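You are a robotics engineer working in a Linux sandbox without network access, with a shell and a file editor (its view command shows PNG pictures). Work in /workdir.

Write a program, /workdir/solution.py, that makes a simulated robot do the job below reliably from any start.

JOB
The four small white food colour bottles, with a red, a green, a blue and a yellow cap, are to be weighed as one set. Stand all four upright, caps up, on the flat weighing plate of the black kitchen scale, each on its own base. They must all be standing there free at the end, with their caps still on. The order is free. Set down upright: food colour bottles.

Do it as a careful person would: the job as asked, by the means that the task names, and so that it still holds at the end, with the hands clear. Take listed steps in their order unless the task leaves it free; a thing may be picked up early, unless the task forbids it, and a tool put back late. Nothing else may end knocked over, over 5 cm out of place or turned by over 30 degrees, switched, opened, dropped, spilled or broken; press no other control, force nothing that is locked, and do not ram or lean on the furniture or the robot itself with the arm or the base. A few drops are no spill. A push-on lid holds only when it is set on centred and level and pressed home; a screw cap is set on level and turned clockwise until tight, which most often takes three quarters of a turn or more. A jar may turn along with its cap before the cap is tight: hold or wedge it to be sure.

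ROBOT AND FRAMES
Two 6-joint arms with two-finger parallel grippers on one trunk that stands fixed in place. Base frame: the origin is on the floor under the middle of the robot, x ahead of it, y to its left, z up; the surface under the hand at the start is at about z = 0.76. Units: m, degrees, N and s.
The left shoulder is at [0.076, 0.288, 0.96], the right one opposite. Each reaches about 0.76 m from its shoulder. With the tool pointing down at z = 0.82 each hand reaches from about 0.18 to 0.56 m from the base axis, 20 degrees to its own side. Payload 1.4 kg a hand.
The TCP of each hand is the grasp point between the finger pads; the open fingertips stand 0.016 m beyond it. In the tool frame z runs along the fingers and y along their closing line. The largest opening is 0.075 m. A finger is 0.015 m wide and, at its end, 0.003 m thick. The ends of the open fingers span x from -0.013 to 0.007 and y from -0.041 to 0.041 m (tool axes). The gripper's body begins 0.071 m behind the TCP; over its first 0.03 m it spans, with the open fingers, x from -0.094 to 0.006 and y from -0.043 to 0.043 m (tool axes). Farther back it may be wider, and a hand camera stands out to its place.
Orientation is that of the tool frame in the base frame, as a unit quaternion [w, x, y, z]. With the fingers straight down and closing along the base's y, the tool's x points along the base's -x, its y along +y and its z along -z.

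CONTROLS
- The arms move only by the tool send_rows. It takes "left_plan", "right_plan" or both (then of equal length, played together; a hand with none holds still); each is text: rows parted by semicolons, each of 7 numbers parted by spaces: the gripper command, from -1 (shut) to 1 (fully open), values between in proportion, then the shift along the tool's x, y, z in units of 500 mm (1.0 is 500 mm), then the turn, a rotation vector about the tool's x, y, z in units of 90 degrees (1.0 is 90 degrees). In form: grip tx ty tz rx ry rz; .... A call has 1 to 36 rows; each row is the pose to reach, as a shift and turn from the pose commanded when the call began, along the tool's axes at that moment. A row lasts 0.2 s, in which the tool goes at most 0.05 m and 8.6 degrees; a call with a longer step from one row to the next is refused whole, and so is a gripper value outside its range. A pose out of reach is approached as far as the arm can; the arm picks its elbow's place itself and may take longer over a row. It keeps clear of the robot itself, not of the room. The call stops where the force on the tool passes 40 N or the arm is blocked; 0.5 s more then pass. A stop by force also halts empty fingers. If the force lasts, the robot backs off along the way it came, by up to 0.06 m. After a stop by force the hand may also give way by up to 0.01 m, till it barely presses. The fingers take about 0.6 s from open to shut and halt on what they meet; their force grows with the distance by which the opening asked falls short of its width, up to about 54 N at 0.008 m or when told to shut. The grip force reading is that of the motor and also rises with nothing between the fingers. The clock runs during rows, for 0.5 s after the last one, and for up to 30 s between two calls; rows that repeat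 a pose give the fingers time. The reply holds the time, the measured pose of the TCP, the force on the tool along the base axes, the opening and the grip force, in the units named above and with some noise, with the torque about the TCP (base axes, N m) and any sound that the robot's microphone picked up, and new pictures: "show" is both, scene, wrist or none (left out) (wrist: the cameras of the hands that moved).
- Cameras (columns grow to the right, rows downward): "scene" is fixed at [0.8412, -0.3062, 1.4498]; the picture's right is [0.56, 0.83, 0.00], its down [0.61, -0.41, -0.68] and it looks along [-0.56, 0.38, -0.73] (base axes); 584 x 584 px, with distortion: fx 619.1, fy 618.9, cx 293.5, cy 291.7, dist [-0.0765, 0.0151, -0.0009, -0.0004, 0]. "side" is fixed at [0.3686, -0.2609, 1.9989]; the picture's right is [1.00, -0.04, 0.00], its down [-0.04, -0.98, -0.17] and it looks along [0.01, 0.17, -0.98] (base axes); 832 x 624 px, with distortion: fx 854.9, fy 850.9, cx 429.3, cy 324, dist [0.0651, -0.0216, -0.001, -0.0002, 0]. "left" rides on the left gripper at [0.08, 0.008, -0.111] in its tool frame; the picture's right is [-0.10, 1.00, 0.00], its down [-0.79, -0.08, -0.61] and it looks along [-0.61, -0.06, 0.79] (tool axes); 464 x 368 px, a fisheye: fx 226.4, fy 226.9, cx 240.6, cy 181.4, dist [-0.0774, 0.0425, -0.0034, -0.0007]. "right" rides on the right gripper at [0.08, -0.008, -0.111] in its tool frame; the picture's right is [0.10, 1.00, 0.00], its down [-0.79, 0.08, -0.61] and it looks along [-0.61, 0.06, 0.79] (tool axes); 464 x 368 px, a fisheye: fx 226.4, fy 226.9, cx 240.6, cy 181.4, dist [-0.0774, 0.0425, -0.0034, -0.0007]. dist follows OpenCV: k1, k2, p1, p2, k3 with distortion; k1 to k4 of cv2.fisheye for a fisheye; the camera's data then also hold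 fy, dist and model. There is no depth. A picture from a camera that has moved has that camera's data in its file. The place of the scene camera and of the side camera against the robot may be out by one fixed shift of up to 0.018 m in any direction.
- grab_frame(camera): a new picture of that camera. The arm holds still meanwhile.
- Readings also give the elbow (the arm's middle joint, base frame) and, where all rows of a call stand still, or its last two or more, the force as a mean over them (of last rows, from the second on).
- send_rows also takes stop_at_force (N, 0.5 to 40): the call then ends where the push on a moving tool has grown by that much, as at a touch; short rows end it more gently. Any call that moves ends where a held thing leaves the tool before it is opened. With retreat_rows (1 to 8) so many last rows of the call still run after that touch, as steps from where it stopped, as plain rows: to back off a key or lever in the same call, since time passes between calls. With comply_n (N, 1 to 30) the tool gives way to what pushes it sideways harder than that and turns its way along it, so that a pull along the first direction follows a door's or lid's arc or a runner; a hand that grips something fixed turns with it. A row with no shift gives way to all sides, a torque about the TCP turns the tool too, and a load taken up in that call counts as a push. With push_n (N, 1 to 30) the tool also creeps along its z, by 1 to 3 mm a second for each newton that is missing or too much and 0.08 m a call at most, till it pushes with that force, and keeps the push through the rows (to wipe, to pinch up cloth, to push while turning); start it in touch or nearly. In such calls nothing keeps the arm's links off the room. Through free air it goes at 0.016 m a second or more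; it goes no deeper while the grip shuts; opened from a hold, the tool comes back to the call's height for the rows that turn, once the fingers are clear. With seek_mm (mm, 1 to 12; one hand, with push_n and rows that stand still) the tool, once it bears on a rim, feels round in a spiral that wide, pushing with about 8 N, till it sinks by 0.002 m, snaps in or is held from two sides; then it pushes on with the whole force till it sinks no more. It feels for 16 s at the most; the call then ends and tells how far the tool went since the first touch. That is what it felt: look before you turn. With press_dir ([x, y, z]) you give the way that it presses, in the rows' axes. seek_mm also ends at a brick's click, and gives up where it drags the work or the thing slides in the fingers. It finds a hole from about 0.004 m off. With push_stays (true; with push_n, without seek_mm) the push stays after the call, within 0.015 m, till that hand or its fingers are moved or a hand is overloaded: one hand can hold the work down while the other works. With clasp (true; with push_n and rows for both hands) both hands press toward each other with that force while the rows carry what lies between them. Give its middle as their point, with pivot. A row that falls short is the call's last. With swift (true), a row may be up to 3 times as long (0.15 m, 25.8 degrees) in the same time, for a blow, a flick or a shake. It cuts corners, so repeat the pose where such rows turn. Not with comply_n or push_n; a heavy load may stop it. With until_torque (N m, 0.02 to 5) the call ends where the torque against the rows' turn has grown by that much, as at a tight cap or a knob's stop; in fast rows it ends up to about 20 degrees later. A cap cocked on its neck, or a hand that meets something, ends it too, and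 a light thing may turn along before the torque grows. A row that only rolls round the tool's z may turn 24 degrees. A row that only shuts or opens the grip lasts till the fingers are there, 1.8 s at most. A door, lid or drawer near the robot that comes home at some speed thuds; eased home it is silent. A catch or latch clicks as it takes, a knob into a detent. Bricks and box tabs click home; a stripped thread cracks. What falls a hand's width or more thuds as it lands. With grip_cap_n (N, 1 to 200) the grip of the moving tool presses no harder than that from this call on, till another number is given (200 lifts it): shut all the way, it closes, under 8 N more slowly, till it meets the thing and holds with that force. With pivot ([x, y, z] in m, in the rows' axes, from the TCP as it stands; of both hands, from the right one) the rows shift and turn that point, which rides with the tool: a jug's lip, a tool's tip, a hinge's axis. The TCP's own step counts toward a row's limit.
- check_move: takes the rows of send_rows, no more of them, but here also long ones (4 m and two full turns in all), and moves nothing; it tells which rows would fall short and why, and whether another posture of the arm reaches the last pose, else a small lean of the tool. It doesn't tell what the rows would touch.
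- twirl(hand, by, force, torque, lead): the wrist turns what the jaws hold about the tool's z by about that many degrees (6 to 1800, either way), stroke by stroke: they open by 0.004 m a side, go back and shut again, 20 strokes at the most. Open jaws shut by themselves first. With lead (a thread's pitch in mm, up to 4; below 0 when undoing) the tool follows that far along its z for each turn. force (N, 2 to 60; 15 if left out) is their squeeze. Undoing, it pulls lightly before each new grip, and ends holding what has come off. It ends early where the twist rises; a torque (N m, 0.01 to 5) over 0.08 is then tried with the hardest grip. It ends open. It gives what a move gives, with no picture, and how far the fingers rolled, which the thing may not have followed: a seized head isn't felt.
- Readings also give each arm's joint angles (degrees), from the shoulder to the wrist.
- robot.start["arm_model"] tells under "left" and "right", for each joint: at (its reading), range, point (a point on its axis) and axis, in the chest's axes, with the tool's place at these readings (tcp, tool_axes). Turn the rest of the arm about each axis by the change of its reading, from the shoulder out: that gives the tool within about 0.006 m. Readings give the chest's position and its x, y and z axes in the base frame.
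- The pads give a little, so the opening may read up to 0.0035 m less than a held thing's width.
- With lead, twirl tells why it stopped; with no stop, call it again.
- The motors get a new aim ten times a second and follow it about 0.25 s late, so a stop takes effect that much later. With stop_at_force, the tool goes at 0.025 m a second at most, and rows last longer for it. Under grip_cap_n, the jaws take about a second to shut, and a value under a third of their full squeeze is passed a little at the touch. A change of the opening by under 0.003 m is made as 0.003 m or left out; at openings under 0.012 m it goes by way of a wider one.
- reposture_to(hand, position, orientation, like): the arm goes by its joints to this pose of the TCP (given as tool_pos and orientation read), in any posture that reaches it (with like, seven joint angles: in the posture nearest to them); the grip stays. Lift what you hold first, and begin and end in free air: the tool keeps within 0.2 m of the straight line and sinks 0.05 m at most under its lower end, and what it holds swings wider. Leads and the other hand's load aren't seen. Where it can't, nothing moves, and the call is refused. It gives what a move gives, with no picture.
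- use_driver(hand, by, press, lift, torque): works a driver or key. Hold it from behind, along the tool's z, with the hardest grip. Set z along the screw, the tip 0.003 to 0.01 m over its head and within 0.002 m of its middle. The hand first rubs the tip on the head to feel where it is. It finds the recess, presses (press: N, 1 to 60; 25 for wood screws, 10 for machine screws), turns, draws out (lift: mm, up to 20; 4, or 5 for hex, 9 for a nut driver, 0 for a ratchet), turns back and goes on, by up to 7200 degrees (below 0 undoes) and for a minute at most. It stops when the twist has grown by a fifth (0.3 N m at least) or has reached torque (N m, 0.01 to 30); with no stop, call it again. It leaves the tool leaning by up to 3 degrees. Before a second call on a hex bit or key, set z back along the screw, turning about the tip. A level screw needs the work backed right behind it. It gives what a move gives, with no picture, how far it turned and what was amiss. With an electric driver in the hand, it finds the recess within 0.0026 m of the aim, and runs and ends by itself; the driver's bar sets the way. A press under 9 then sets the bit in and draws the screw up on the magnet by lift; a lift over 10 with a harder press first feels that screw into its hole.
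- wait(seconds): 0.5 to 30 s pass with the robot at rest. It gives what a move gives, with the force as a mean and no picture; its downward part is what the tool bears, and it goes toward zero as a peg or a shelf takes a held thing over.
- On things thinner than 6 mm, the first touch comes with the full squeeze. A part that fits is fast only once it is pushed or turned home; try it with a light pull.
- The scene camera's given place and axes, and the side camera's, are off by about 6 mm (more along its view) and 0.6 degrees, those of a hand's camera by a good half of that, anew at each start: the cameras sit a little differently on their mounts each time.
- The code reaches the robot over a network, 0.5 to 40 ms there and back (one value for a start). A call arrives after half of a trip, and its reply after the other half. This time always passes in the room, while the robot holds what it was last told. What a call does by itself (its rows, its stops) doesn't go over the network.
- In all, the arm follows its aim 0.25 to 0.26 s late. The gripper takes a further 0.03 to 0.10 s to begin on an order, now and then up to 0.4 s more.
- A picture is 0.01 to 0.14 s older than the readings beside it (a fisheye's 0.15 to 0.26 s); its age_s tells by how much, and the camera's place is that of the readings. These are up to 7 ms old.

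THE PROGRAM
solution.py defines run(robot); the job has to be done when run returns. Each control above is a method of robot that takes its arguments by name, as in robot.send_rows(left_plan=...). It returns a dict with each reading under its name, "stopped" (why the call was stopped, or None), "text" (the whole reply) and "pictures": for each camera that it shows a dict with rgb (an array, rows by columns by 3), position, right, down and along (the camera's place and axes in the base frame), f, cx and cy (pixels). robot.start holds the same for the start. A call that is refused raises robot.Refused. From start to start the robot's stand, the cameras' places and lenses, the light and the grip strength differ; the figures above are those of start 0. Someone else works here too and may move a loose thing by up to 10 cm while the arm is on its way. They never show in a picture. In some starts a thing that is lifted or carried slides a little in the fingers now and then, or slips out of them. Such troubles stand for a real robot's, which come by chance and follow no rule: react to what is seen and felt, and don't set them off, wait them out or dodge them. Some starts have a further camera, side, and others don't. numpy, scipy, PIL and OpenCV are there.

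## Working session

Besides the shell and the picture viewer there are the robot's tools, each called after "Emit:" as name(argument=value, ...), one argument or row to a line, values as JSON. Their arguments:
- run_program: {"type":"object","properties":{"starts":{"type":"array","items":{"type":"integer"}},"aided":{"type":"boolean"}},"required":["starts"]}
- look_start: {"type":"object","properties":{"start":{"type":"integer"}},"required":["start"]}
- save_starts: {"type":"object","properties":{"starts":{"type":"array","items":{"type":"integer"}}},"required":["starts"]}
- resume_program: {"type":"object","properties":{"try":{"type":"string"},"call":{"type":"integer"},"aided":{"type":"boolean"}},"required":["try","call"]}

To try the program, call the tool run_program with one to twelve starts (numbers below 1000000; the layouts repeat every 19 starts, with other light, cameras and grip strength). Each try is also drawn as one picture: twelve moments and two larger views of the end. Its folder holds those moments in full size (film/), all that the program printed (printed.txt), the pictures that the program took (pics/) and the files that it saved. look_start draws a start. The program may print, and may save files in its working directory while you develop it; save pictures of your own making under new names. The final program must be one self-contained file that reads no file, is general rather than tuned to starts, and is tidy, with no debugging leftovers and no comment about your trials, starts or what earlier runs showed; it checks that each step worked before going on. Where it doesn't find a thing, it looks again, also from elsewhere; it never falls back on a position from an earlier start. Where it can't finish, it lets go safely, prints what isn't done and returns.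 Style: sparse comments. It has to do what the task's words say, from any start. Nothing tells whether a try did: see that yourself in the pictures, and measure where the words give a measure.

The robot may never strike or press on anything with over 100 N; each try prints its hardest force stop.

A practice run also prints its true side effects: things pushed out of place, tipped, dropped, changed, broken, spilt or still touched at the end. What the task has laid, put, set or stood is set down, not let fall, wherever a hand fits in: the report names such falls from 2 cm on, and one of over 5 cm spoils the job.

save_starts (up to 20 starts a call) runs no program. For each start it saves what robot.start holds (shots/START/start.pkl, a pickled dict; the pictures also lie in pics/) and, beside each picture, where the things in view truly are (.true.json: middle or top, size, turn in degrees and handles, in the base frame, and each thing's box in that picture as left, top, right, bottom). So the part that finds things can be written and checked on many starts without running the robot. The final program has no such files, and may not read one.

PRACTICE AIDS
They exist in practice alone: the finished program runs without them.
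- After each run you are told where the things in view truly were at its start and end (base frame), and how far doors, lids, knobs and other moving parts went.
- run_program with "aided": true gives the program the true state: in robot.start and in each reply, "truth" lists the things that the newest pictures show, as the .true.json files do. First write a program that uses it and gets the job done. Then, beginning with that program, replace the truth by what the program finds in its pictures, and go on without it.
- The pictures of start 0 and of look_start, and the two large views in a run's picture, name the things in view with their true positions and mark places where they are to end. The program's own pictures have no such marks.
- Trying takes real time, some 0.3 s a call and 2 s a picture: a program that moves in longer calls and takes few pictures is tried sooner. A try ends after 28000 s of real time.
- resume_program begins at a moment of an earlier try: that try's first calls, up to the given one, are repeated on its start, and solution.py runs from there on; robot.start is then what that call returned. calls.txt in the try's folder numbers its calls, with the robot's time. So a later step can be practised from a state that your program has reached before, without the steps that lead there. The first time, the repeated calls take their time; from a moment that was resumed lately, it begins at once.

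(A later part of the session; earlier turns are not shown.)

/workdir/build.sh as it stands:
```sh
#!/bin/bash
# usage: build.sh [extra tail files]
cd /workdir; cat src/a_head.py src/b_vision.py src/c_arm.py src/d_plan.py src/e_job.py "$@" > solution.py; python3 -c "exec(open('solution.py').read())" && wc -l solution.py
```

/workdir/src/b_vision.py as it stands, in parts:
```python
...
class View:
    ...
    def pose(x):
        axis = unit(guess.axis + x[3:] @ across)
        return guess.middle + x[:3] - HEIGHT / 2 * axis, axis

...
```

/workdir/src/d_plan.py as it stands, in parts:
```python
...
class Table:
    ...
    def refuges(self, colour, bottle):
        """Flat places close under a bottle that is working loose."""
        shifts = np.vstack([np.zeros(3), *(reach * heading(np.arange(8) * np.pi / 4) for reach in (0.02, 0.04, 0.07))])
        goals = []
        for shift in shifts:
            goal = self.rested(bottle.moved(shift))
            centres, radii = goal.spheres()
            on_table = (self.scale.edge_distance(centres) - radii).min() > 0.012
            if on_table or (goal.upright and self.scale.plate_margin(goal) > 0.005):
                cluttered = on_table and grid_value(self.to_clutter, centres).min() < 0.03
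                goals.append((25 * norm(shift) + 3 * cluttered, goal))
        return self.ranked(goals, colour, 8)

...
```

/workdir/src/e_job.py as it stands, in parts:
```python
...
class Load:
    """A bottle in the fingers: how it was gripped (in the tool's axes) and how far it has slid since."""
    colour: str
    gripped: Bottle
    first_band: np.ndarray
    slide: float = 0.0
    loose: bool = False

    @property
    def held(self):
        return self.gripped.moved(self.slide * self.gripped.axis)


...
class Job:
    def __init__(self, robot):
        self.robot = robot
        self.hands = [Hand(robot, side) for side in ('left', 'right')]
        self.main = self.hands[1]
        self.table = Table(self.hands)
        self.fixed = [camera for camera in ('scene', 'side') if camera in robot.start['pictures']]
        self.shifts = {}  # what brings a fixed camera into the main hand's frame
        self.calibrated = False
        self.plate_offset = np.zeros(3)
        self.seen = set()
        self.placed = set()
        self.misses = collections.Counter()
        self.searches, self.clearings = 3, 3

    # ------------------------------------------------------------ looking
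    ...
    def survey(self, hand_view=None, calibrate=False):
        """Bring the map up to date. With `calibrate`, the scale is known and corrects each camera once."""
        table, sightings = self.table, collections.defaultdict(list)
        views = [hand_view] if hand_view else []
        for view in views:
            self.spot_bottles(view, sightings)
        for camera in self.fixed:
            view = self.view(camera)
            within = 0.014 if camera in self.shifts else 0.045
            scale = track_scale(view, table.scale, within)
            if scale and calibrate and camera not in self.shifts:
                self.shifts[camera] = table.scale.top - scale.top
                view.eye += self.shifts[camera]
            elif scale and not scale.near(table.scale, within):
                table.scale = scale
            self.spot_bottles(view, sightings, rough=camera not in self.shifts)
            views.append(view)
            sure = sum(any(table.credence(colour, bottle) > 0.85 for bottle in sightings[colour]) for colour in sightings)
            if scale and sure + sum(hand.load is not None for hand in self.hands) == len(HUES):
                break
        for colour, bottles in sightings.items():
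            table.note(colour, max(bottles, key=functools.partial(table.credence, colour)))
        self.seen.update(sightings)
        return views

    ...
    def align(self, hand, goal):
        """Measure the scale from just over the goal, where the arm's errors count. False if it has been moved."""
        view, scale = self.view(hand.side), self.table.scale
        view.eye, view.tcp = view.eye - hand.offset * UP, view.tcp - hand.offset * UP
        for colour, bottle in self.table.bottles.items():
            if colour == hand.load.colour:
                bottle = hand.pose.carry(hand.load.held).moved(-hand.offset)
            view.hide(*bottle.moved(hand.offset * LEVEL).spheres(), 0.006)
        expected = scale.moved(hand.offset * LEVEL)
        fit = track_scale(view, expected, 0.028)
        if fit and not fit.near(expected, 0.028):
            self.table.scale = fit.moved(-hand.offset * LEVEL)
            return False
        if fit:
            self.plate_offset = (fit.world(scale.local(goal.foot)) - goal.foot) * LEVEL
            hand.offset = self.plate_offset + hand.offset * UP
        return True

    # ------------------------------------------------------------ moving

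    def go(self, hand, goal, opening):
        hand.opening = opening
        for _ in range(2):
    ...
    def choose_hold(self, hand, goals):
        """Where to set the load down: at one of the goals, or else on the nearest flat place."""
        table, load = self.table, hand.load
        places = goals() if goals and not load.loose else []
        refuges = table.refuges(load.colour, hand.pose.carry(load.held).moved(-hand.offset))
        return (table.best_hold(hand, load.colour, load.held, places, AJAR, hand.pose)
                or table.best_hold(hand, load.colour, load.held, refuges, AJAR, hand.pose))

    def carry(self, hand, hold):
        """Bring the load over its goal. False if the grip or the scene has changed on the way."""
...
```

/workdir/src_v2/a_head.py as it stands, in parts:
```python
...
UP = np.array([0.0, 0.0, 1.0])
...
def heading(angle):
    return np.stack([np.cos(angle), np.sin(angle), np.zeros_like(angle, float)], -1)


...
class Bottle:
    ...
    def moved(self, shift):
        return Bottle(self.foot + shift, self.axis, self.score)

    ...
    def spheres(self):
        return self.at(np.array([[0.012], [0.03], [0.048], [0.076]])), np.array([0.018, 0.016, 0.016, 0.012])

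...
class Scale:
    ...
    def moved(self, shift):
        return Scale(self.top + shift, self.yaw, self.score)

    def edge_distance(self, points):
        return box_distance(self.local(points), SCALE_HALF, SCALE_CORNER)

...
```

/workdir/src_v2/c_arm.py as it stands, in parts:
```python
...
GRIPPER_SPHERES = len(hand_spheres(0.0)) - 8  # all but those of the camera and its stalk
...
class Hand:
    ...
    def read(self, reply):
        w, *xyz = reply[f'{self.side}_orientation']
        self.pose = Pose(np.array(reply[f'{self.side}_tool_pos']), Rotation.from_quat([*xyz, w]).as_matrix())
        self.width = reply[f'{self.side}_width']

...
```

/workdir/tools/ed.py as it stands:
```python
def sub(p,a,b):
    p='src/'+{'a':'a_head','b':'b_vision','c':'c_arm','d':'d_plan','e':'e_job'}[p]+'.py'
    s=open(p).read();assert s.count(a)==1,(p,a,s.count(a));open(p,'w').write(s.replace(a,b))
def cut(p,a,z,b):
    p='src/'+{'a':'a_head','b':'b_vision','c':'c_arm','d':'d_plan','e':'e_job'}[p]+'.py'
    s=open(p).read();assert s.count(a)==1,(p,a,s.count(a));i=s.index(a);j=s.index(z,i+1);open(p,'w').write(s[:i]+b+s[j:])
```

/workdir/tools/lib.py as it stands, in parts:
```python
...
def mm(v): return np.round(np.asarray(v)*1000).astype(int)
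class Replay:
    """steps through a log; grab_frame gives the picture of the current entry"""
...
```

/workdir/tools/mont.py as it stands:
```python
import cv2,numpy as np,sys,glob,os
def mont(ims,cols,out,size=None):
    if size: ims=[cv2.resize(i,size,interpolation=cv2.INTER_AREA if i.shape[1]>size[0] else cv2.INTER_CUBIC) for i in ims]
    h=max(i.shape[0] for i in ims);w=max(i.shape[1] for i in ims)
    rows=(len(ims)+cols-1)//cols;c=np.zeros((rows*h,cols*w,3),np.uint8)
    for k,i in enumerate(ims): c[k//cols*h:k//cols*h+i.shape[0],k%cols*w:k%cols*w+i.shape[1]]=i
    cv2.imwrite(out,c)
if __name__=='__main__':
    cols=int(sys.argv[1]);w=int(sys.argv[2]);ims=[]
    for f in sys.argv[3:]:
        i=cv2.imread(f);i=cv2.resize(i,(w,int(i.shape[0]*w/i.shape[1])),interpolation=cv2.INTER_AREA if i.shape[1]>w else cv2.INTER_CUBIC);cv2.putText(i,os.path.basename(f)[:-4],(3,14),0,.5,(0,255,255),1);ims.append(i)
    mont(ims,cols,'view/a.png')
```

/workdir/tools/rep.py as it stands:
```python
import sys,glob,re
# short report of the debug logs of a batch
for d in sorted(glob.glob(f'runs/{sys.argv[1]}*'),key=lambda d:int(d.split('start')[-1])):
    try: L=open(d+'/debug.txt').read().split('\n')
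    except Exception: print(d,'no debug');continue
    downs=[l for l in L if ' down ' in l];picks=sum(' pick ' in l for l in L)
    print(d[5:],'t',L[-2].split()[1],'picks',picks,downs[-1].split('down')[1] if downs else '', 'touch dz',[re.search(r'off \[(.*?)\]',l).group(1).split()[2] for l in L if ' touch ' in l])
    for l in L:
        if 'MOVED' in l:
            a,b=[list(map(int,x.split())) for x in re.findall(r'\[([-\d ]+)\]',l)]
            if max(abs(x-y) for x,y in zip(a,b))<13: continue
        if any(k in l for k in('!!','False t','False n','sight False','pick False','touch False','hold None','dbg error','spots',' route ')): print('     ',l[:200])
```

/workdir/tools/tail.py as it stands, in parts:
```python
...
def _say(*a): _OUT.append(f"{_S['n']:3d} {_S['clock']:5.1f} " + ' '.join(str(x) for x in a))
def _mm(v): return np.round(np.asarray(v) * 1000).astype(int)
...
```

```bash
cd /workdir && cat > /tmp/e3.py <<'EOF'
exec(open('tools/ed.py').read())
sub('e','''    loose: bool = False

''','''    loose: bool = False
    going_back: bool = False

''')
sub('e','''        self.searches, self.clearings = 3, 3
''','''        self.scale_shows = False
        self.searches, self.clearings, self.returns = 3, 3, 2
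''')
sub('e','''        views = [hand_view] if hand_view else []
        for view in views:
''','''        views = [hand_view] if hand_view else []
        self.scale_shows = False
        for view in views:
''')
sub('e','''            scale = track_scale(view, table.scale, within)
            if scale and calibrate''','''            scale = track_scale(view, table.scale, within)
            self.scale_shows |= scale is not None
            if scale and calibrate''')
sub('e','''        """Measure the scale from just over the goal, where the arm's errors count. False if it has been moved."""
''','''        """Measure the scale from just over the goal, where the arm's errors count. False if it isn't there."""
''')
sub('e','''            hand.offset = self.plate_offset + hand.offset * UP
        return True
''','''            hand.offset = self.plate_offset + hand.offset * UP
        elif self.returns and not self.scale_shows:
            self.returns -= 1
            hand.load.going_back = True
            return False
        return True
''')
sub('e','''        """Where to set the load down: at one of the goals, or else on the nearest flat place."""
        table, load = self.table, hand.load
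        places = goals() if goals and not load.loose else []
        refuges = table.refuges(load.colour, hand.pose.carry(load.held).moved(-hand.offset))
''','''        """Where to set the load down: at one of the goals, or else on a flat place under it or where it came from."""
        table, load = self.table, hand.load
        places = goals() if goals and not (load.loose or load.going_back) else []
        here = hand.pose.carry(load.held).moved(-hand.offset)
        refuges = table.refuges(load.colour, table.bottles[load.colour] if load.going_back and not load.loose else here)
''')
sub('d','''        """Flat places close under a bottle that is working loose."""''','''        """Flat places close under the bottle."""''')
EOF
python3 /tmp/e3.py && cat > tools/pre_scale.py <<'EOF'


# ======== TEST HOOK: make the map's scale wrong just before the last leg of a carry
_H = {'n': 0}
def _rng(j): return _H.setdefault('rng', np.random.default_rng(int(abs(j.robot.start['right_contact_force'][0] * 1000 + j.robot.start['right_tool_pos'][0] * 1e4))))
_ch, _sc = Job.choose_hold, Job.scene_changed
def _choose(j, h, g):
    rng, t = _rng(j), j.table
    if not _H.get('scale'):
        _H['scale'] = 1
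        for _ in range(200):
            d = rng.uniform(.03, .1) * heading(rng.uniform(0, 7)); new = Scale(t.scale.top + d, t.scale.yaw + rng.uniform(-.1, .1))
            if all(new.edge_distance(b.foot) > .03 for c, b in t.bottles.items() if c != h.load.colour) and new.top[0] < .47:
                t.scale = new; _say('HOOK scale off by', _mm(d)); _H['blind'] = True; break
    return _ch(j, h, g)
_tr2 = track_scale
def track_scale(view, known, within):
    if _H.get('blind'):
        if view.tcp is not None: _H['blind'] = False; _say('HOOK blind align')
        return None
    return _tr2(view, known, within)
Job.choose_hold = _choose
EOF
./build.sh tools/tail.py tools/pre_scale.py
```

```text
1541 solution.py
```

Emit:
run_program(
  starts=[2,6,7],
  aided=true,
)

```text
start 2: the program ran to its end; ended at 214 s after 197 calls; force stops 0; side effects: none; picture: runs/019_start2/film.png
truly, at the start (base frame, m): red food colour bottle middle [0.31, 0.04, 0.801], turned -90.0 degrees; kitchen scale pan top [0.418, -0.16, 0.778], turned -90.0 degrees; green food colour bottle middle [0.44, 0.08, 0.801], turned -90.0 degrees; blue food colour bottle middle [0.58, 0.04, 0.801], turned -90.0 degrees; yellow food colour bottle middle [0.58, -0.07, 0.801], turned -90.0 degrees; lid middle [0.31, 0.04, 0.838], turned -90.0 degrees; lid middle [0.44, 0.08, 0.838], turned -90.0 degrees; kitchen scale tare button middle [0.314, -0.215, 0.779], slid to -0.0 (shut 0.0, open 0.002); kitchen scale middle [0.4, -0.16, 0.769], turned -90.0 degrees; lid middle [0.58, 0.04, 0.838], turned -90.0 degrees; lid middle [0.58, -0.07, 0.838], turned -90.0 degrees; sponge middle [0.66, -0.22, 0.776]; dial middle [0.749, -0.055, 0.808], turned to 0.0 degrees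 (shut 0.0, open 355.0)
truly, at the end (base frame, m): red food colour bottle middle [0.384, -0.125, 0.819], turned -99.0 degrees; kitchen scale pan top [0.418, -0.16, 0.778], turned -90.0 degrees; green food colour bottle middle [0.383, -0.197, 0.819], turned -88.0 degrees; blue food colour bottle middle [0.463, -0.19, 0.819], turned -92.0 degrees; yellow food colour bottle middle [0.459, -0.122, 0.819], turned -105.0 degrees; lid middle [0.383, -0.197, 0.856], turned -88.0 degrees; kitchen scale tare button middle [0.314, -0.215, 0.779], slid to -0.0 (shut 0.0, open 0.002); lid middle [0.384, -0.125, 0.856], turned -99.0 degrees; lid middle [0.463, -0.19, 0.856], turned -92.0 degrees; kitchen scale middle [0.4, -0.16, 0.769], turned -90.0 degrees; lid middle [0.459, -0.122, 0.856], turned -105.0 degrees; clamshell lid middle [0.534, 0.675, 1.026], turned to 180.0 degrees (shut 0.0, open 180.0)
truly, parts that move: kitchen scale tare button slides from 0 (shut) to 2 (open) mm: -0 at the start, -0 to -0 on the way, -0 at the end; dial turns from 0 (shut) to 355 (open) degrees: 0 at the start, 0 to 0 on the way, 0 at the end; clamshell lid turns from 0 (shut) to 180 (open) degrees: 180 at the start, 180 to 180 on the way, 180 at the end; white mixer planetary hub turns from 0 (shut) to 360 (open) degrees: -0 at the start, -0 to -0 on the way, -0 at the end; white mixer whisk turns from 0 (shut) to 360 (open) degrees: 0 at the start, 0 to 0 on the way, 0 at the end
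Done: all four bottles stand on the weighing plate.

start 6: the program ran to its end; ended at 208 s after 195 calls; force stops 0; side effects: none; picture: runs/019_start6/film.png
truly, at the start (base frame, m): red food colour bottle middle [0.36, 0.04, 0.801], turned -90.0 degrees; kitchen scale pan top [0.468, -0.16, 0.778], turned -90.0 degrees; green food colour bottle middle [0.49, 0.08, 0.801], turned -90.0 degrees; blue food colour bottle middle [0.63, 0.04, 0.801], turned -90.0 degrees; yellow food colour bottle middle [0.63, -0.07, 0.801], turned -90.0 degrees; lid middle [0.36, 0.04, 0.838], turned -90.0 degrees; kitchen scale tare button middle [0.364, -0.215, 0.779], slid to -0.0 (shut 0.0, open 0.002); lid middle [0.49, 0.08, 0.838], turned -90.0 degrees; kitchen scale middle [0.45, -0.16, 0.769], turned -90.0 degrees; lid middle [0.63, 0.04, 0.838], turned -90.0 degrees; lid middle [0.63, -0.07, 0.838], turned -90.0 degrees
truly, at the end (base frame, m): red food colour bottle middle [0.441, -0.122, 0.819], turned -126.0 degrees; kitchen scale pan top [0.468, -0.16, 0.778], turned -90.0 degrees; green food colour bottle middle [0.437, -0.193, 0.819], turned -101.0 degrees; blue food colour bottle middle [0.5, -0.125, 0.819], turned -131.0 degrees; yellow food colour bottle middle [0.504, -0.195, 0.819], turned -82.0 degrees; lid middle [0.437, -0.193, 0.856], turned -101.0 degrees; kitchen scale tare button middle [0.364, -0.215, 0.779], slid to -0.0 (shut 0.0, open 0.002); lid middle [0.441, -0.122, 0.856], turned -126.0 degrees; lid middle [0.504, -0.195, 0.856], turned -82.0 degrees; kitchen scale middle [0.45, -0.16, 0.769], turned -90.0 degrees; lid middle [0.5, -0.125, 0.856], turned -131.0 degrees
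truly, parts that move: kitchen scale tare button slides from 0 (shut) to 2 (open) mm: -0 at the start, -0 to -0 on the way, -0 at the end; dial turns from 0 (shut) to 355 (open) degrees: 0 at the start, 0 to 0 on the way, 0 at the end; white mixer planetary hub turns from 0 (shut) to 360 (open) degrees: -0 at the start, -0 to -0 on the way, -0 at the end
Done: all four bottles stand on the weighing plate.

start 7: the program ran to its end; ended at 208 s after 201 calls; force stops 0; side effects: none; picture: runs/019_start7/film.png
truly, at the start (base frame, m): red food colour bottle middle [0.26, -0.01, 0.801], turned -90.0 degrees; kitchen scale pan top [0.368, -0.21, 0.778], turned -90.0 degrees; green food colour bottle middle [0.39, 0.03, 0.801], turned -90.0 degrees; blue food colour bottle middle [0.53, -0.01, 0.801], turned -90.0 degrees; yellow food colour bottle middle [0.53, -0.12, 0.801], turned -90.0 degrees; lid middle [0.26, -0.01, 0.838], turned -90.0 degrees; lid middle [0.39, 0.03, 0.838], turned -90.0 degrees; kitchen scale tare button middle [0.264, -0.265, 0.779], slid to -0.0 (shut 0.0, open 0.002); kitchen scale middle [0.35, -0.21, 0.769], turned -90.0 degrees; lid middle [0.53, -0.01, 0.838], turned -90.0 degrees; lid middle [0.53, -0.12, 0.838], turned -90.0 degrees; sponge middle [0.61, -0.27, 0.776]
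truly, at the end (base frame, m): red food colour bottle middle [0.332, -0.176, 0.819], turned -107.0 degrees; kitchen scale pan top [0.368, -0.21, 0.778], turned -90.0 degrees; green food colour bottle middle [0.33, -0.248, 0.819], turned -109.0 degrees; blue food colour bottle middle [0.408, -0.244, 0.819], turned -97.0 degrees; yellow food colour bottle middle [0.406, -0.178, 0.819], turned -60.0 degrees; lid middle [0.33, -0.248, 0.856], turned -109.0 degrees; lid middle [0.332, -0.176, 0.856], turned -107.0 degrees; kitchen scale tare button middle [0.264, -0.265, 0.779], slid to -0.0 (shut 0.0, open 0.002); lid middle [0.408, -0.244, 0.856], turned -97.0 degrees; lid middle [0.406, -0.178, 0.856], turned -60.0 degrees; kitchen scale middle [0.35, -0.21, 0.769], turned -90.0 degrees; paper gift bag middle [0.49, 0.631, 0.894]; sponge middle [0.61, -0.27, 0.776]
truly, parts that move: kitchen scale tare button slides from 0 (shut) to 2 (open) mm: -0 at the start, -0 to -0 on the way, -0 at the end; clamshell lid turns from 0 (shut) to 180 (open) degrees: 180 at the start, 180 to 180 on the way, 180 at the end; dial turns from 0 (shut) to 355 (open) degrees: 0 at the start, 0 to 0 on the way, 0 at the end; white mixer planetary hub turns from 0 (shut) to 360 (open) degrees: -0 at the start, -0 to -0 on the way, -0 at the end; white mixer whisk turns from 0 (shut) to 360 (open) degrees: 0 at the start, 0 to 0 on the way, 0 at the end
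Done: all four bottles stand on the weighing plate.
```

```bash
cd /workdir && for s in 2 6 7; do echo == $s; grep -v ' firm True\| sight True' runs/019_start$s/debug.txt | cut -c1-170 | sed -n 3,18p; done
```

```text
== 2
 10  11.0 plan blue right 0.09 t42 h33 w0.075 slots [589  32 801] 2.7s
 15  20.7  pick True t42 h37 err[ 6 -2 -6] true z/tilt [801   0] w0.0306 loose=False fit[-1 -1 -1]
 20  23.6 HOOK scale off by [41 54  0]
 20  23.6  hold 0.04 [ 505 -141  819]
 20  23.6  route [[589, 40, 842], [512, -33, 839], [508, -138, 835]]
 29  31.2 HOOK blind align
 29  31.2  align [ 0  0 -6] [-15   3] s0.85
 29  31.2  hold 0.02 [589  32 801]
 29  31.2  route [[508, -138, 835], [514, -35, 835], [592, 34, 835]]
 32  35.3   !! SCALE fixed [-41 -54] s0.75 0
 33  35.3   !! CHANGED []
 33  35.3  hold 0.01 [589  32 801]
 45  49.3  touch True off [ 0 -1  0] dz [-27.9  -6.4  -2.6  -5.   -3.   -0.6   0.2] t42 h37 err[ 6 -2 -7] true z/tilt [802   0] w0.0306 loose=False fit[-1  0 -1]
 48  53.7  down {'b': [165, 193, 0]}
 51  56.8 stock scale [ 7 -6] -0 s0.75 {'scene': [16, 0]} r[ 9 -6]s1.00 g[10 -7]s1.00 b[10 -8]s0.98 y[ 9 -8]s0.87
 51  56.8 plan blue right 0.11 t42 h33 w0.075 slots [593  25 801] 0.1s
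== 6
  9  11.4 plan yellow right 0.08 t35 h33 w0.075 slots [627 -84 801] 1.1s
 13  19.6   !! MOVED ['yellow', 'food'] [630 -70 801   0] -> [628 -64 802   2]
 14  19.6  pick True t36 h32 err[-6 -5  4] true z/tilt [802   2] w0.031 loose=False fit[0 3 0]
 18  22.5 HOOK scale off by [-23 -77   0]
 18  22.5  hold 0.06 [ 476 -279  819]
 27  28.7 HOOK blind align
 27  28.7  align [0 0 5] [ 5 -3] s0.79
 27  28.7  hold 0.05 [627 -84 801]
 30  31.7   !! SCALE fixed [31 71] s0.85 0
 30  31.7   !! CHANGED []
 30  31.7  hold 0.03 [627 -84 801]
 42  44.0  touch True off [0 1 0] dz [-3.7 -4.5 -3.2 -3.7 -2.7 -0.1  0.2] t36 h32 err[-8 -3  3] true z/tilt [802   2] w0.031 loose=False fit[0 0 0]
 45  48.4  down {'y': [167, 79, 0]}
 48  51.2 stock scale [ 6 -9] -0 s0.85 {'scene': [-10, -17]} r[  1 -18]s1.00 g[ -1 -18]s1.00 b[ -3 -17]s0.93 y[ -4 -14]s0.93
 48  51.2 plan yellow right 0.06 t35 h33 w0.075 slots [631 -95 801] 0.1s
 51  55.5 plan yellow right 0.08 t35 h33 w0.075 slots [631 -95 801] 1.3s
== 7
 11  12.4 plan blue right 0.01 t27 h33 w0.075 slots [532  -5 801] 1.5s
 17  21.8  pick True t27 h32 err[ 1 13 11] true z/tilt [802   0] w0.0311 loose=False fit[2 2 3]
 22  24.8 HOOK scale off by [30 49  0]
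 22  24.8  hold 0.03 [ 440 -182  819]
 31  31.0 HOOK blind align
 31  31.0  align [ 0  0 12] [ 1 -2] s0.70
 31  31.0  hold 0.01 [532  -5 801]
 31  31.0  route [[441, -182, 849], [451, -75, 849], [532, -5, 849]]
 47  47.4  touch True off [-1  1  0] dz [-32.5  -3.9  -3.3  -3.7  -3.6  -0.8   0.3] t27 h32 err[ 1 12 11] true z/tilt [802   1] w0.0311 loose=False fit[2 0 3]
 50  51.8  down {'b': [162, 194, 0]}
 53  54.6 stock scale [5 7] 3 s0.97 {'scene': [5, 12], 'side': [9, 9]} r[5 4]s1.00 g[3 4]s0.96 b[2 5]s0.90 y[-4 16]s0.90
 53  54.6 plan blue right 0.03 t27 h33 w0.075 slots [532 -11 801] 0.1s
 57  58.5 plan blue right 0.03 t27 h33 w0.075 slots [532 -11 801] 1.3s
 62  67.1  pick True t27 h29 err[ 1 14 11] true z/tilt [802   0] w0.0303 loose=False fit[2 0 3]
 67  70.1  hold 0.14 [ 410 -235  819]
 67  70.1  route [[532, -3, 851], [435, -100, 848], [409, -235, 846]]
```

```bash
cd /workdir && cat > tools/pre_blind.py <<'EOF'


# ======== TEST HOOK: the fixed cameras find nothing
_fs3, _fb3, _ts3 = find_scale, find_bottles, track_scale
def find_scale(view, near=None): return None if view.tcp is None else _fs3(view, near)
def find_bottles(view, colour): return [] if view.tcp is None else _fb3(view, colour)
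def track_scale(view, known, within): return None if view.tcp is None else _ts3(view, known, within)
EOF
./build.sh tools/tail.py tools/pre_blind.py
```

```text
1526 solution.py
```

Emit:
run_program(
  starts=[8,9,10],
  aided=true,
)

```text
start 8: the program ran to its end; ended at 405 s after 404 calls; force stops 0; side effects: none; picture: runs/020_start8/film.png
truly, at the start (base frame, m): red food colour bottle middle [0.31, 0.04, 0.801], turned -90.0 degrees; kitchen scale pan top [0.418, -0.16, 0.778], turned -90.0 degrees; green food colour bottle middle [0.44, 0.08, 0.801], turned -90.0 degrees; blue food colour bottle middle [0.58, 0.04, 0.801], turned -90.0 degrees; yellow food colour bottle middle [0.58, -0.07, 0.801], turned -90.0 degrees; lid middle [0.31, 0.04, 0.838], turned -90.0 degrees; lid middle [0.44, 0.08, 0.838], turned -90.0 degrees; kitchen scale tare button middle [0.314, -0.215, 0.779], slid to -0.0 (shut 0.0, open 0.002); kitchen scale middle [0.4, -0.16, 0.769], turned -90.0 degrees; lid middle [0.58, 0.04, 0.838], turned -90.0 degrees; lid middle [0.58, -0.07, 0.838], turned -90.0 degrees; sponge middle [0.66, -0.22, 0.776]
truly, at the end (base frame, m): red food colour bottle middle [0.379, -0.201, 0.819], turned -116.0 degrees; kitchen scale pan top [0.418, -0.16, 0.778], turned -90.0 degrees; green food colour bottle middle [0.453, -0.123, 0.819], turned 16.0 degrees; blue food colour bottle middle [0.457, -0.195, 0.819], turned -93.0 degrees; yellow food colour bottle middle [0.381, -0.124, 0.819], turned 151.0 degrees; lid middle [0.379, -0.201, 0.856], turned -116.0 degrees; kitchen scale tare button middle [0.314, -0.215, 0.779], slid to -0.0 (shut 0.0, open 0.002); lid middle [0.381, -0.124, 0.856], turned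 151.0 degrees; lid middle [0.457, -0.195, 0.856], turned -93.0 degrees; lid middle [0.453, -0.123, 0.856], turned 16.0 degrees; kitchen scale middle [0.4, -0.16, 0.769], turned -90.0 degrees; clamshell lid middle [0.533, 0.675, 1.026], turned to 180.0 degrees (shut 0.0, open 180.0)
truly, parts that move: kitchen scale tare button slides from 0 (shut) to 2 (open) mm: -0 at the start, -0 to -0 on the way, -0 at the end; dial turns from 0 (shut) to 355 (open) degrees: 0 at the start, 0 to 0 on the way, 0 at the end; clamshell lid turns from 0 (shut) to 180 (open) degrees: 180 at the start, 180 to 180 on the way, 180 at the end; white mixer planetary hub turns from 0 (shut) to 360 (open) degrees: -0 at the start, -0 to -0 on the way, -0 at the end; white mixer whisk turns from 0 (shut) to 360 (open) degrees: 0 at the start, 0 to 0 on the way, 0 at the end
Done: all four bottles stand on the weighing plate.

start 9: the program ran to its end; ended at 184 s after 193 calls; force stops 0; side effects: none; picture: runs/020_start9/film.png
truly, at the start (base frame, m): red food colour bottle middle [0.36, 0.04, 0.801], turned -90.0 degrees; kitchen scale pan top [0.468, -0.16, 0.778], turned -90.0 degrees; green food colour bottle middle [0.49, 0.08, 0.801], turned -90.0 degrees; blue food colour bottle middle [0.63, 0.04, 0.801], turned -90.0 degrees; yellow food colour bottle middle [0.63, -0.07, 0.801], turned -90.0 degrees; lid middle [0.36, 0.04, 0.838], turned -90.0 degrees; kitchen scale tare button middle [0.364, -0.215, 0.779], slid to -0.0 (shut 0.0, open 0.002); lid middle [0.49, 0.08, 0.838], turned -90.0 degrees; kitchen scale middle [0.45, -0.16, 0.769], turned -90.0 degrees; lid middle [0.63, -0.07, 0.838], turned -90.0 degrees; lid middle [0.63, 0.04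, 0.838], turned -90.0 degrees; sponge middle [0.71, -0.22, 0.776]
truly, at the end (base frame, m): red food colour bottle middle [0.435, -0.122, 0.819], turned -68.0 degrees; kitchen scale pan top [0.468, -0.16, 0.778], turned -90.0 degrees; green food colour bottle middle [0.437, -0.19, 0.819], turned -100.0 degrees; blue food colour bottle middle [0.51, -0.122, 0.819], turned -123.0 degrees; yellow food colour bottle middle [0.51, -0.193, 0.819], turned -79.0 degrees; lid middle [0.437, -0.19, 0.856], turned -100.0 degrees; kitchen scale tare button middle [0.364, -0.215, 0.779], slid to -0.0 (shut 0.0, open 0.002); lid middle [0.435, -0.122, 0.856], turned -68.0 degrees; lid middle [0.51, -0.193, 0.856], turned -79.0 degrees; kitchen scale middle [0.45, -0.16, 0.769], turned -90.0 degrees; lid middle [0.51, -0.122, 0.856], turned -123.0 degrees
truly, parts that move: kitchen scale tare button slides from 0 (shut) to 2 (open) mm: -0 at the start, -0 to -0 on the way, -0 at the end; dial turns from 0 (shut) to 355 (open) degrees: 0 at the start, 0 to 0 on the way, 0 at the end; white mixer planetary hub turns from 0 (shut) to 360 (open) degrees: -0 at the start, -0 to -0 on the way, -0 at the end; white mixer whisk turns from 0 (shut) to 360 (open) degrees: 0 at the start, 0 to 0 on the way, 0 at the end
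Done: all four bottles stand on the weighing plate.

start 10: the program ran to its end; ended at 209 s after 232 calls; force stops 0; side effects: none; picture: runs/020_start10/film.png
truly, at the start (base frame, m): red food colour bottle middle [0.26, -0.01, 0.801], turned -90.0 degrees; kitchen scale pan top [0.368, -0.21, 0.778], turned -90.0 degrees; green food colour bottle middle [0.39, 0.03, 0.801], turned -90.0 degrees; blue food colour bottle middle [0.53, -0.01, 0.801], turned -90.0 degrees; yellow food colour bottle middle [0.53, -0.12, 0.801], turned -90.0 degrees; lid middle [0.39, 0.03, 0.838], turned -90.0 degrees; lid middle [0.26, -0.01, 0.838], turned -90.0 degrees; kitchen scale tare button middle [0.264, -0.265, 0.779], slid to -0.0 (shut 0.0, open 0.002); kitchen scale middle [0.35, -0.21, 0.769], turned -90.0 degrees; lid middle [0.53, -0.01, 0.838], turned -90.0 degrees; lid middle [0.53, -0.12, 0.838], turned -90.0 degrees; sponge middle [0.61, -0.27, 0.776]; dial middle [0.699, -0.105, 0.808], turned to 0.0 degrees (shut 0.0, open 355.0); kitchen timer middle [0.699, -0.105, 0.777], turned -90.0 degrees
truly, at the end (base frame, m): red food colour bottle middle [0.333, -0.176, 0.819], turned -139.0 degrees; kitchen scale pan top [0.368, -0.21, 0.778], turned -90.0 degrees; green food colour bottle middle [0.329, -0.249, 0.819], turned -110.0 degrees; blue food colour bottle middle [0.404, -0.248, 0.819], turned -99.0 degrees; yellow food colour bottle middle [0.41, -0.175, 0.819], turned -61.0 degrees; lid middle [0.329, -0.249, 0.856], turned -110.0 degrees; lid middle [0.333, -0.176, 0.856], turned -139.0 degrees; lid middle [0.404, -0.248, 0.856], turned -99.0 degrees; kitchen scale tare button middle [0.264, -0.265, 0.779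], slid to -0.0 (shut 0.0, open 0.002); lid middle [0.41, -0.175, 0.856], turned -61.0 degrees; kitchen scale middle [0.35, -0.21, 0.769], turned -90.0 degrees; clamshell lid middle [0.484, 0.625, 1.026], turned to 180.0 degrees (shut 0.0, open 180.0); paper gift bag middle [0.49, 0.631, 0.894]; piping template sheet middle [0.507, 0.634, 0.897], its own corners [[0.472, 0.717, 0.76], [0.539, 0.55, 0.76], [0.531, 0.547, 1.036], [0.464, 0.714, 1.036]], 15% lying open; sponge middle [0.61, -0.27, 0.776]
truly, parts that move: kitchen scale tare button slides from 0 (shut) to 2 (open) mm: -0 at the start, -0 to -0 on the way, -0 at the end; dial turns from 0 (shut) to 355 (open) degrees: 0 at the start, 0 to 0 on the way, 0 at the end; clamshell lid turns from 0 (shut) to 180 (open) degrees: 180 at the start, 180 to 180 on the way, 180 at the end; white mixer planetary hub turns from 0 (shut) to 360 (open) degrees: -0 at the start, -0 to -0 on the way, -0 at the end; white mixer whisk turns from 0 (shut) to 360 (open) degrees: 0 at the start, 0 to 0 on the way, 0 at the end
Done: all four bottles stand on the weighing plate.
```

```bash
cd /workdir && python3 tools/rep.py 020 | grep -v ' route ' | cut -c1-190; grep -v ' firm True\| sight True\| route' runs/020_start8/debug.txt | cut -c1-190 | head -60
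```

```text
020_start8 t 404.9 picks 10  {'y': [-37, 36, 0], 'g': [35, 37, 0], 'r': [-39, -41, 0], 'b': [39, -35, 0]} touch dz ['-1', '-3', '-1', '10', '-11', '-2', '-2', '-2']
       76  82.3   !! STOP stopped in row 6 (right hand): the held thing left the tool; the commanded pose is now the measured one []
       77  82.3  firm False t35 h70 err[16  5  1] true z/tilt [802   3] w0.016 loose=True fit[21  1 30]
      105 117.2   !! STOP stopped in row 6 (right hand): the held thing left the tool; the commanded pose is now the measured one []
      105 117.2  firm False none w0.0049
      126 146.8   !! STOP stopped in row 6 (right hand): the held thing left the tool; the commanded pose is now the measured one []
      126 146.8  firm False none w0.0
      179 200.5 plan yellow right 5.84 t-45 h34 w0.075 spots [ 527 -259  776]L176 1.0s
      187 208.1 plan yellow right 3.28 t-45 h34 w0.075 spots [ 527 -259  776]L-179 2.2s
      218 236.7   !! MOVED ['yellow', 'food'] [251   2 827   6] -> [257   2 801   0]
      229 250.7 plan green right 4.95 t-45 h34 w0.075 spots [436   2 776]L-104 1.0s
      238 261.0 plan green right 1.75 t-45 h34 w0.075 spots [399  64 776]L-104 1.6s
      272 290.6   !! MOVED ['green', 'food'] [382 121 816   4] -> [380 118 801   0]
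020_start9 t 184.2 picks 4  {'y': [42, -33, 0], 'b': [42, 38, 0], 'r': [-33, 38, 0], 'g': [-31, -30, 0]} touch dz ['3', '-2', '-1', '0']
       77  84.0  firm False t54 h42 err[ 4 -1  3] true z/tilt [828   3] w0.0304 loose=False fit[ 7 -1  5]
020_start10 t 209.3 picks 5  {'b': [36, -38, 0], 'r': [-35, 34, 0], 'y': [42, 35, 0], 'g': [-39, -39, 0]} touch dz ['-1', '-1', '-1', '0', '-1']
      167 153.6   !! NOALIGN
 16  19.6 stock scale [18 -6] -3 s0.92 {} r[ -3 -12]s0.81 g[ -1 -17]s0.68 b[  5 -26]s0.90 y[  4 -33]s0.84
 16  19.6 plan blue right 0.09 t42 h33 w0.075 slots [585  14 801] 0.1s
 25  28.8 plan blue right 0.12 t42 h33 w0.075 slots [585  14 801] 0.5s
 30  36.2  pick True t43 h35 err[8 8 8] true z/tilt [802   1] w0.0293 loose=False fit[ 1 -5  1]
 35  39.0  hold 0.06 [ 469 -204  819]
 44  44.1  align [-9 19  9] [-10  18] s0.68
 53  52.9  touch True off [ 1  0 -1] dz [-3.4 -4.1 -4.6 -3.8 -3.7 -0.3  0.2] t43 h35 err[9 8 7] true z/tilt [820   1] w0.0293 loose=False fit[2 1 2]
 56  57.3  down {'b': [36, -33, 0]}
 65  64.9 stock scale [18 -6] -3 s0.92 {} r[ -4 -15]s0.86 g[  1 -21]s0.81 b[10 -9]s0.90m24 y[ 13 -42]s0.61
 65  64.9 plan yellow right 0.19 t27 h33 w0.075 slots [ 593 -112  801] 0.1s
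 70  71.8 plan yellow right 0.44 t35 h33 w0.075 slots [603 -78 801] 0.6s
 75  80.0  pick True t35 h35 err[10  3  4] true z/tilt [802   1] w0.0295 loose=False fit[0 0 1]
 76  82.3   !! STOP stopped in row 6 (right hand): the held thing left the tool; the commanded pose is now the measured one []
 77  82.3  firm False t35 h70 err[16  5  1] true z/tilt [802   3] w0.016 loose=True fit[21  1 30]
 77  82.3  hold 0.04 [602 -77 801]
 82  87.1  touch True off [ 4  1 -3] dz [ 0.4 32.5 -0.8 -0.3  0.3 -0.4  1.2] t35 h70 err[16  5  1] true z/tilt [802   3] w0.0158 loose=True fit[21  1 30]
 85  91.5  down {'y': [161, 92, 0], 'b': [36, -33, 0]}
 94  99.6 stock scale [18 -6] -3 s0.92 {} r[ -4 -15]s0.81 g[  1 -20]s0.84 b[10 -9]s0.90m24 y[ 12 -41]s0.66
 94  99.6 plan yellow right 0.19 t27 h33 w0.075 slots [ 591 -109  801] 0.2s
 99 106.8 plan yellow right 0.44 t35 h33 w0.075 slots [605 -73 801] 0.5s
104 114.8  pick True t36 h30 err[10  4  4] true z/tilt [802   2] w0.0293 loose=False fit[0 1 1]
105 117.2   !! STOP stopped in row 6 (right hand): the held thing left the tool; the commanded pose is now the measured one []
105 117.2  firm False none w0.0049
115 128.0 stock scale [18 -6] -3 s0.92 {} r[ -3 -16]s0.82 g[  1 -22]s0.85 b[ 9 -9]s0.90m24 y[ 20 -47]Ls0.61
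115 128.0 plan green right 0.07 t18 h33 w0.075 slots [441  58 801] 1.4s
120 136.7 plan green right 0.25 t27 h33 w0.075 slots [441  58 801] 0.3s
125 144.2  pick True t27 h30 err[ 4 13  3] true z/tilt [802   1] w0.0294 loose=False fit[ 1 -1  1]
126 146.8   !! STOP stopped in row 6 (right hand): the held thing left the tool; the commanded pose is now the measured one []
126 146.8  firm False none w0.0
136 157.7 stock scale [18 -6] -3 s0.92 {} r[ -3 -16]s0.80 g[  2 -26]Ls0.90 b[  8 -10]s0.90m22 y[31 -9]Ls0.86
136 157.7 plan yellow right 8.25 t-66 h42 w0.075 beds [ 580 -104  776]L-156 1.4s
141 166.8 plan yellow right 2.19 t-66 h34 w0.075 beds [ 580 -104  776]L-156 1.4s
145 175.3   !! MOVED ['yellow', 'food'] [549 -95 781  82] -> [546 -89 782  81]
146 175.3  pick True t-66 h37 err[12 10  1] true z/tilt [782  81] w0.0305 loose=False fit[-1  2  0]
151 178.0  hold 2.80 [ 582 -300  776]L-179
168 191.4  touch True off [ 2 -1 -1] dz [-3.3 -4.  -4.5 -2.9 -3.4 -0.3  0.2] t-66 h37 err[17 -2  1] true z/tilt [781  82] w0.0305 loose=False fit[0 0 0]
169 192.5   !! MOVED ['yellow', 'food'] [ 546 -276  781   82] -> [ 545 -276  776   90]
171 195.7  down {'y': [127, -116, 90], 'b': [36, -33, 0]}
179 200.5 stock scale [18 -6] -3 s0.92 {} r[ 9 20]s0.85 g[10 15]Ls0.68 b[-12  16]s0.88m47 y[-18  17]Ls0.88
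179 200.5 plan yellow right 5.84 t-45 h34 w0.075 spots [ 527 -259  776]L176 1.0s
187 208.1 plan yellow right 3.28 t-45 h34 w0.075 spots [ 527 -259  776]L-179 2.2s
192 216.6  pick True t-44 h28 err[17  1  7] true z/tilt [776  91] w0.0307 loose=False fitNone
197 219.5  hold 3.59 [220  20 801]
217 235.6  touch True off [ 1  1 10] dz [-31.1  -4.   -0.3  -0.4  -0.1  -0.3   0.9] t-44 h28 err[ 5  2 -9] true z/tilt [827   6] w0.0307 loose=False fitNone
218 236.7   !! MOVED ['yellow', 'food'] [251   2 827   6] -> [257   2 801   0]
220 239.9  down {'y': [-161, 162, 0], 'b': [36, -33, 0]}
229 250.7 stock scale [18 -6] -3 s0.92 {} r[ -3 -16]s0.78 g[  2 -25]Ls0.90 b[11 -8]s0.90m24 y[ -5 -14]s0.69
229 250.7 plan green right 4.95 t-45 h34 w0.075 spots [436   2 776]L-104 1.0s
238 261.0 plan green right 1.75 t-45 h34 w0.075 spots [399  64 776]L-104 1.6s
243 268.7  pick True t-45 h33 err[-3 19  9] true z/tilt [776  90] w0.0307 loose=False fitNone
248 271.4  hold 2.62 [340 140 801]
271 289.4  touch True off [ -2  -1 -11] dz [-5.  -3.  -4.5 -2.6 -3.2 -0.1  0.2] t-45 h33 err[-12   0 -17] true z/tilt [816   4] w0.0307 loose=False fitNone
272 290.6   !! MOVED ['green', 'food'] [382 121 816   4] -> [380 118 801   0]
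274 293.8  down {'y': [-161, 162, 0], 'g': [-38, 278, 0], 'b': [36, -33, 0]}
279 300.7 stock scale [18 -6] -3 s0.92 {} r[28 -8]s0.90 g[ 31 -12]s0.71 b[11 -8]s0.90m24 y[27 -4]s0.80
279 300.7 plan green right 0.25 t27 h33 w0.075 slots [411 106 801] 0.1s
287 306.0 plan green right 0.25 t27 h33 w0.075 slots [411 106 801] 0.6s
292 313.4  pick True t28 h30 err[ 5 10  2] true z/tilt [802   1] w0.0298 loose=False fit[ 0 -2  0]
297 316.1  hold 0.65 [ 473 -134  819]
306 321.0  align [-20  24   3] [-11   5] s0.70
```

```bash
cd /workdir && python3 - <<'EOF'
import glob,re,numpy as np
rows=[]
for f in sorted(glob.glob('runs/0[012]*/debug.txt')):
    if f[5:8]<'009': continue
    for l in open(f):
        m=re.search(r'touch (\w+) off \[(.*?)\] dz \[(.*?)\] t(-?\d+) h(\d+) err\[(.*?)\] true z/tilt \[(.*?)\]',l)
        if m:
            z,t=map(int,m.group(7).split())
            if t>40: continue
            h=min((z-801,z-819),key=abs) 
            rows.append((f[5:-10],l.split()[0],m.group(1),int(m.group(4)),z,m.group(2),m.group(3),m.group(6)))
print(len(rows))
import collections
print(sorted(collections.Counter(r[4] for r in rows if r[3]>0 and r[3]<80).items()))
for r in rows:
    if r[3]<0 or r[3]>80 or r[4] not in (800,801,802,803,804,818,819,820,821,822): print(r)
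EOF
```

```text
311
[(801, 1), (802, 35), (803, 1), (813, 1), (819, 5), (820, 259), (827, 1), (829, 1)]
('009_start21', '24', 'True', 43, 829, ' 1  0 22', '27.   9.1 -2.9 -4.2  0.  -0.7  0. ', ' 15   2 -18')
('010_start10', '185', 'True', -55, 807, '-2  2  5', '  0.6 -29.4  -3.7  -4.   -1.5   0.    0.1', '2 1 0')
('010_start16', '42', 'True', -45, 802, '-5  0 -1', '-31.1  -3.7  -4.3  -3.3  -2.8  -0.4   0.1', '-3 -2 -5')
('011_start25', '131', 'True', 9, 827, '5 2 5', '-1.7 -1.8 -3.8 -4.1 -0.8 -0.8  0.4', ' 1  0 -4')
('011_start29', '175', 'True', -45, 802, '-2 -1 -8', '-5.8 -3.9 -4.1 -4.1 -1.6 -0.4  0.2', '-8  8 -4')
('011_start31', '56', 'True', 18, 813, '-1  0 10', ' 8.4 -7.1 -2.1 -2.7 -0.3 -0.5 -0.1', ' 3  4 -1')
('013_start8', '71', 'True', -44, 802, ' -2  -1 -16', '-4.1 -3.2 -4.6 -4.2 -1.9 -0.6  0.2', '-7  1 -7')
('016_start13', '79', 'True', -44, 805, ' -3  -1 -10', '-3.7 -4.4 -5.2 -3.1 -3.4 -0.1  0.1', '-3  2 -7')
('020_start8', '217', 'True', -44, 827, ' 1  1 10', '-31.1  -4.   -0.3  -0.4  -0.1  -0.3   0.9', ' 5  2 -9')
('020_start8', '271', 'True', -45, 816, ' -2  -1 -11', '-5.  -3.  -4.5 -2.6 -3.2 -0.1  0.2', '-12   0 -17')
```

```bash
cd /workdir && python3 - <<'EOF'
import sys; sys.path.insert(0,'tools')
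from lib import *
R=Replay('020_start8');fs=[]
for s in R:
    if s.cam in('scene','side') and (205<=s.n<=212 or 255<=s.n<=262): print(s.n,s.cam,s.files[s.i]);fs.append(s.files[s.i])
    if s.n in (217,271):
        h=R.job.hands[1];c,r=h.linkage.spheres(h.pose,h.width)
        print(s.n,mm(h.pose.p),h.pose.R.round(2).tolist(),'lowest',[(mm(c[i]).tolist(),mm(r[i])) for i in np.argsort(c[:,2]-r)[:2]],'cam',mm(c[GRIPPER_SPHERES]),'minx',mm((c[:,0]-r).min()),s.r['right_contact_force'],s.r['right_joint angles'])
        print({k:mm(v['centre']).tolist() for k,v in s.truth.items() if 'bottle' in k})
    if 208<s.n<218 or 264<s.n<272:
        if 'right_contact_force' in s.r: print('   ',s.n,mm(s.r['right_tool_pos']),s.r['right_contact_force'])
EOF
```

```text
205 side runs/020_start8/pics/226_side.png
208 scene runs/020_start8/pics/229_scene.png
209 side runs/020_start8/pics/230_side.png
    210 [263  -4 840] [-0.8, -0.8, 0.0]
    211 [264  -3 809] [-0.5, -0.6, 1.3]
    212 [264  -4 805] [-1.6, -0.5, 2.8]
    213 [264  -4 805] [-3.2, -1.7, 5.7]
    214 [264  -4 804] [-2.1, -1.9, 6.8]
    215 [265  -3 804] [-2.7, -2.0, 9.4]
    216 [265  -3 804] [-3.2, -2.6, 11.1]
217 [264  -3 805] [[-0.54, 0.66, -0.52], [0.48, 0.75, 0.46], [0.69, -0.0, -0.72]] lowest [([364, -55, 793], np.int64(8)), ([327, -96, 793], np.int64(8))] cam [274 -22 950] minx 242 [1.9, 1.1, 5.2] [32.5, 46.2, 0.0, 101.9, 46.6, 48.6, 68.5]
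{'red food colour bottle': [310, 40, 801], 'green food colour bottle': [434, 27, 776], 'blue food colour bottle': [454, -193, 819], 'yellow food colour bottle': [251, 2, 827]}
    217 [264  -3 805] [1.9, 1.1, 5.2]
255 scene runs/020_start8/pics/277_scene.png
256 side runs/020_start8/pics/278_side.png
259 scene runs/020_start8/pics/281_scene.png
260 side runs/020_start8/pics/282_side.png
    265 [366 121 804] [-0.6, -7.9, 2.0]
    266 [366 121 802] [0.4, -0.3, 0.6]
    267 [366 121 797] [0.5, 0.7, -0.4]
    268 [367 121 794] [1.6, 4.2, -0.6]
    269 [366 122 791] [-0.5, -2.8, 4.2]
    270 [366 122 791] [-0.9, -4.4, 4.2]
271 [366 122 791] [[0.68, -0.3, 0.67], [-0.23, -0.95, -0.2], [0.7, -0.01, -0.72]] lowest [([254, 129, 778], np.int64(8)), ([271, 181, 778], np.int64(8))] cam [348 134 937] minx 174 [0.2, -2.0, 2.8] [70.5, 67.1, 0.0, 62.2, 48.2, 134.1, -92.6]
{'red food colour bottle': [310, 40, 801], 'green food colour bottle': [382, 121, 816], 'blue food colour bottle': [454, -193, 819], 'yellow food colour bottle': [257, 2, 801]}
    271 [366 122 791] [0.2, -2.0, 2.8]
```

```bash
cd /workdir && ./build.sh && awk 'length>120{print FILENAME":"FNR": "length": "$0}' src/*.py; python3 - <<'EOF'
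import ast,collections,re
src=open('solution.py').read();t=ast.parse(src)
names=collections.Counter(re.findall(r'[A-Za-z_]\w*',src))
defs=set()
for n in ast.walk(t):
    if isinstance(n,(ast.FunctionDef,ast.ClassDef)): defs.add(n.name)
    if isinstance(n,ast.Name) and isinstance(n.ctx,ast.Store): defs.add(n.id)
    if isinstance(n,ast.Attribute) and isinstance(n.ctx,ast.Store): defs.add(n.attr)
print('once only:',[d for d in defs if names[d]==1])
for f in ast.walk(t):
    if isinstance(f,ast.FunctionDef):
        st={n.id for n in ast.walk(f) if isinstance(n,ast.Name) and isinstance(n.ctx,ast.Store)}|{a.arg for a in f.args.args}
        ld={n.id for n in ast.walk(f) if isinstance(n,ast.Name) and isinstance(n.ctx,ast.Load)}
        u=st-ld-{'_','self'}
        if u: print(f.name,u)
EOF
```

```text
1439 solution.py
src/b_vision.py:5: 122: GRID = np.stack(np.meshgrid(np.arange(0.1, 0.9, CELL), np.arange(-0.7, 0.7, CELL), [TABLE_Z], indexing='ij'), -1)[:, :, 0]
src/b_vision.py:97: 121:         offsets = steps[peak] + np.clip(0.25 * (after - before) / np.maximum(2 * best - before - after, 1e-6), -0.5, 0.5)
src/c_arm.py:203: 121:         return [np.concatenate(parts) for parts in zip(self.linkage.spheres(pose, self.width), self.linkage.links(pose))]
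src/d_plan.py:137: 124:         """For each pose, how near it comes to the arm's limits and to other things. Plans take the other hand as parked."""
src/d_plan.py:140: 123:             centres, radii = np.concatenate([centres, poses.world(held.spheres()[0])], -2), np.r_[radii, held.spheres()[1]]
src/d_plan.py:200: 126:         goals = [(cost + strain(self.bottle_gap(*goal.spheres(), colour) - 0.004, tight, good), goal) for cost, goal in goals]
src/d_plan.py:234: 122:             goals = [Bottle(place + BODY_R * UP - HEIGHT / 2 * axis, axis) for place in self.bare_places(hand, 0.05, 0.52)
src/e_job.py:122: 122:             sure = sum(any(table.credence(colour, bottle) > 0.85 for bottle in sightings[colour]) for colour in sightings)
src/e_job.py:308: 122:         path = trace([hand.aim, *table.route(hand, hover.moved(hand.offset), hand.width, load.colour, load.held)], STEADY)
once only: ['__getitem__', 'run']
```

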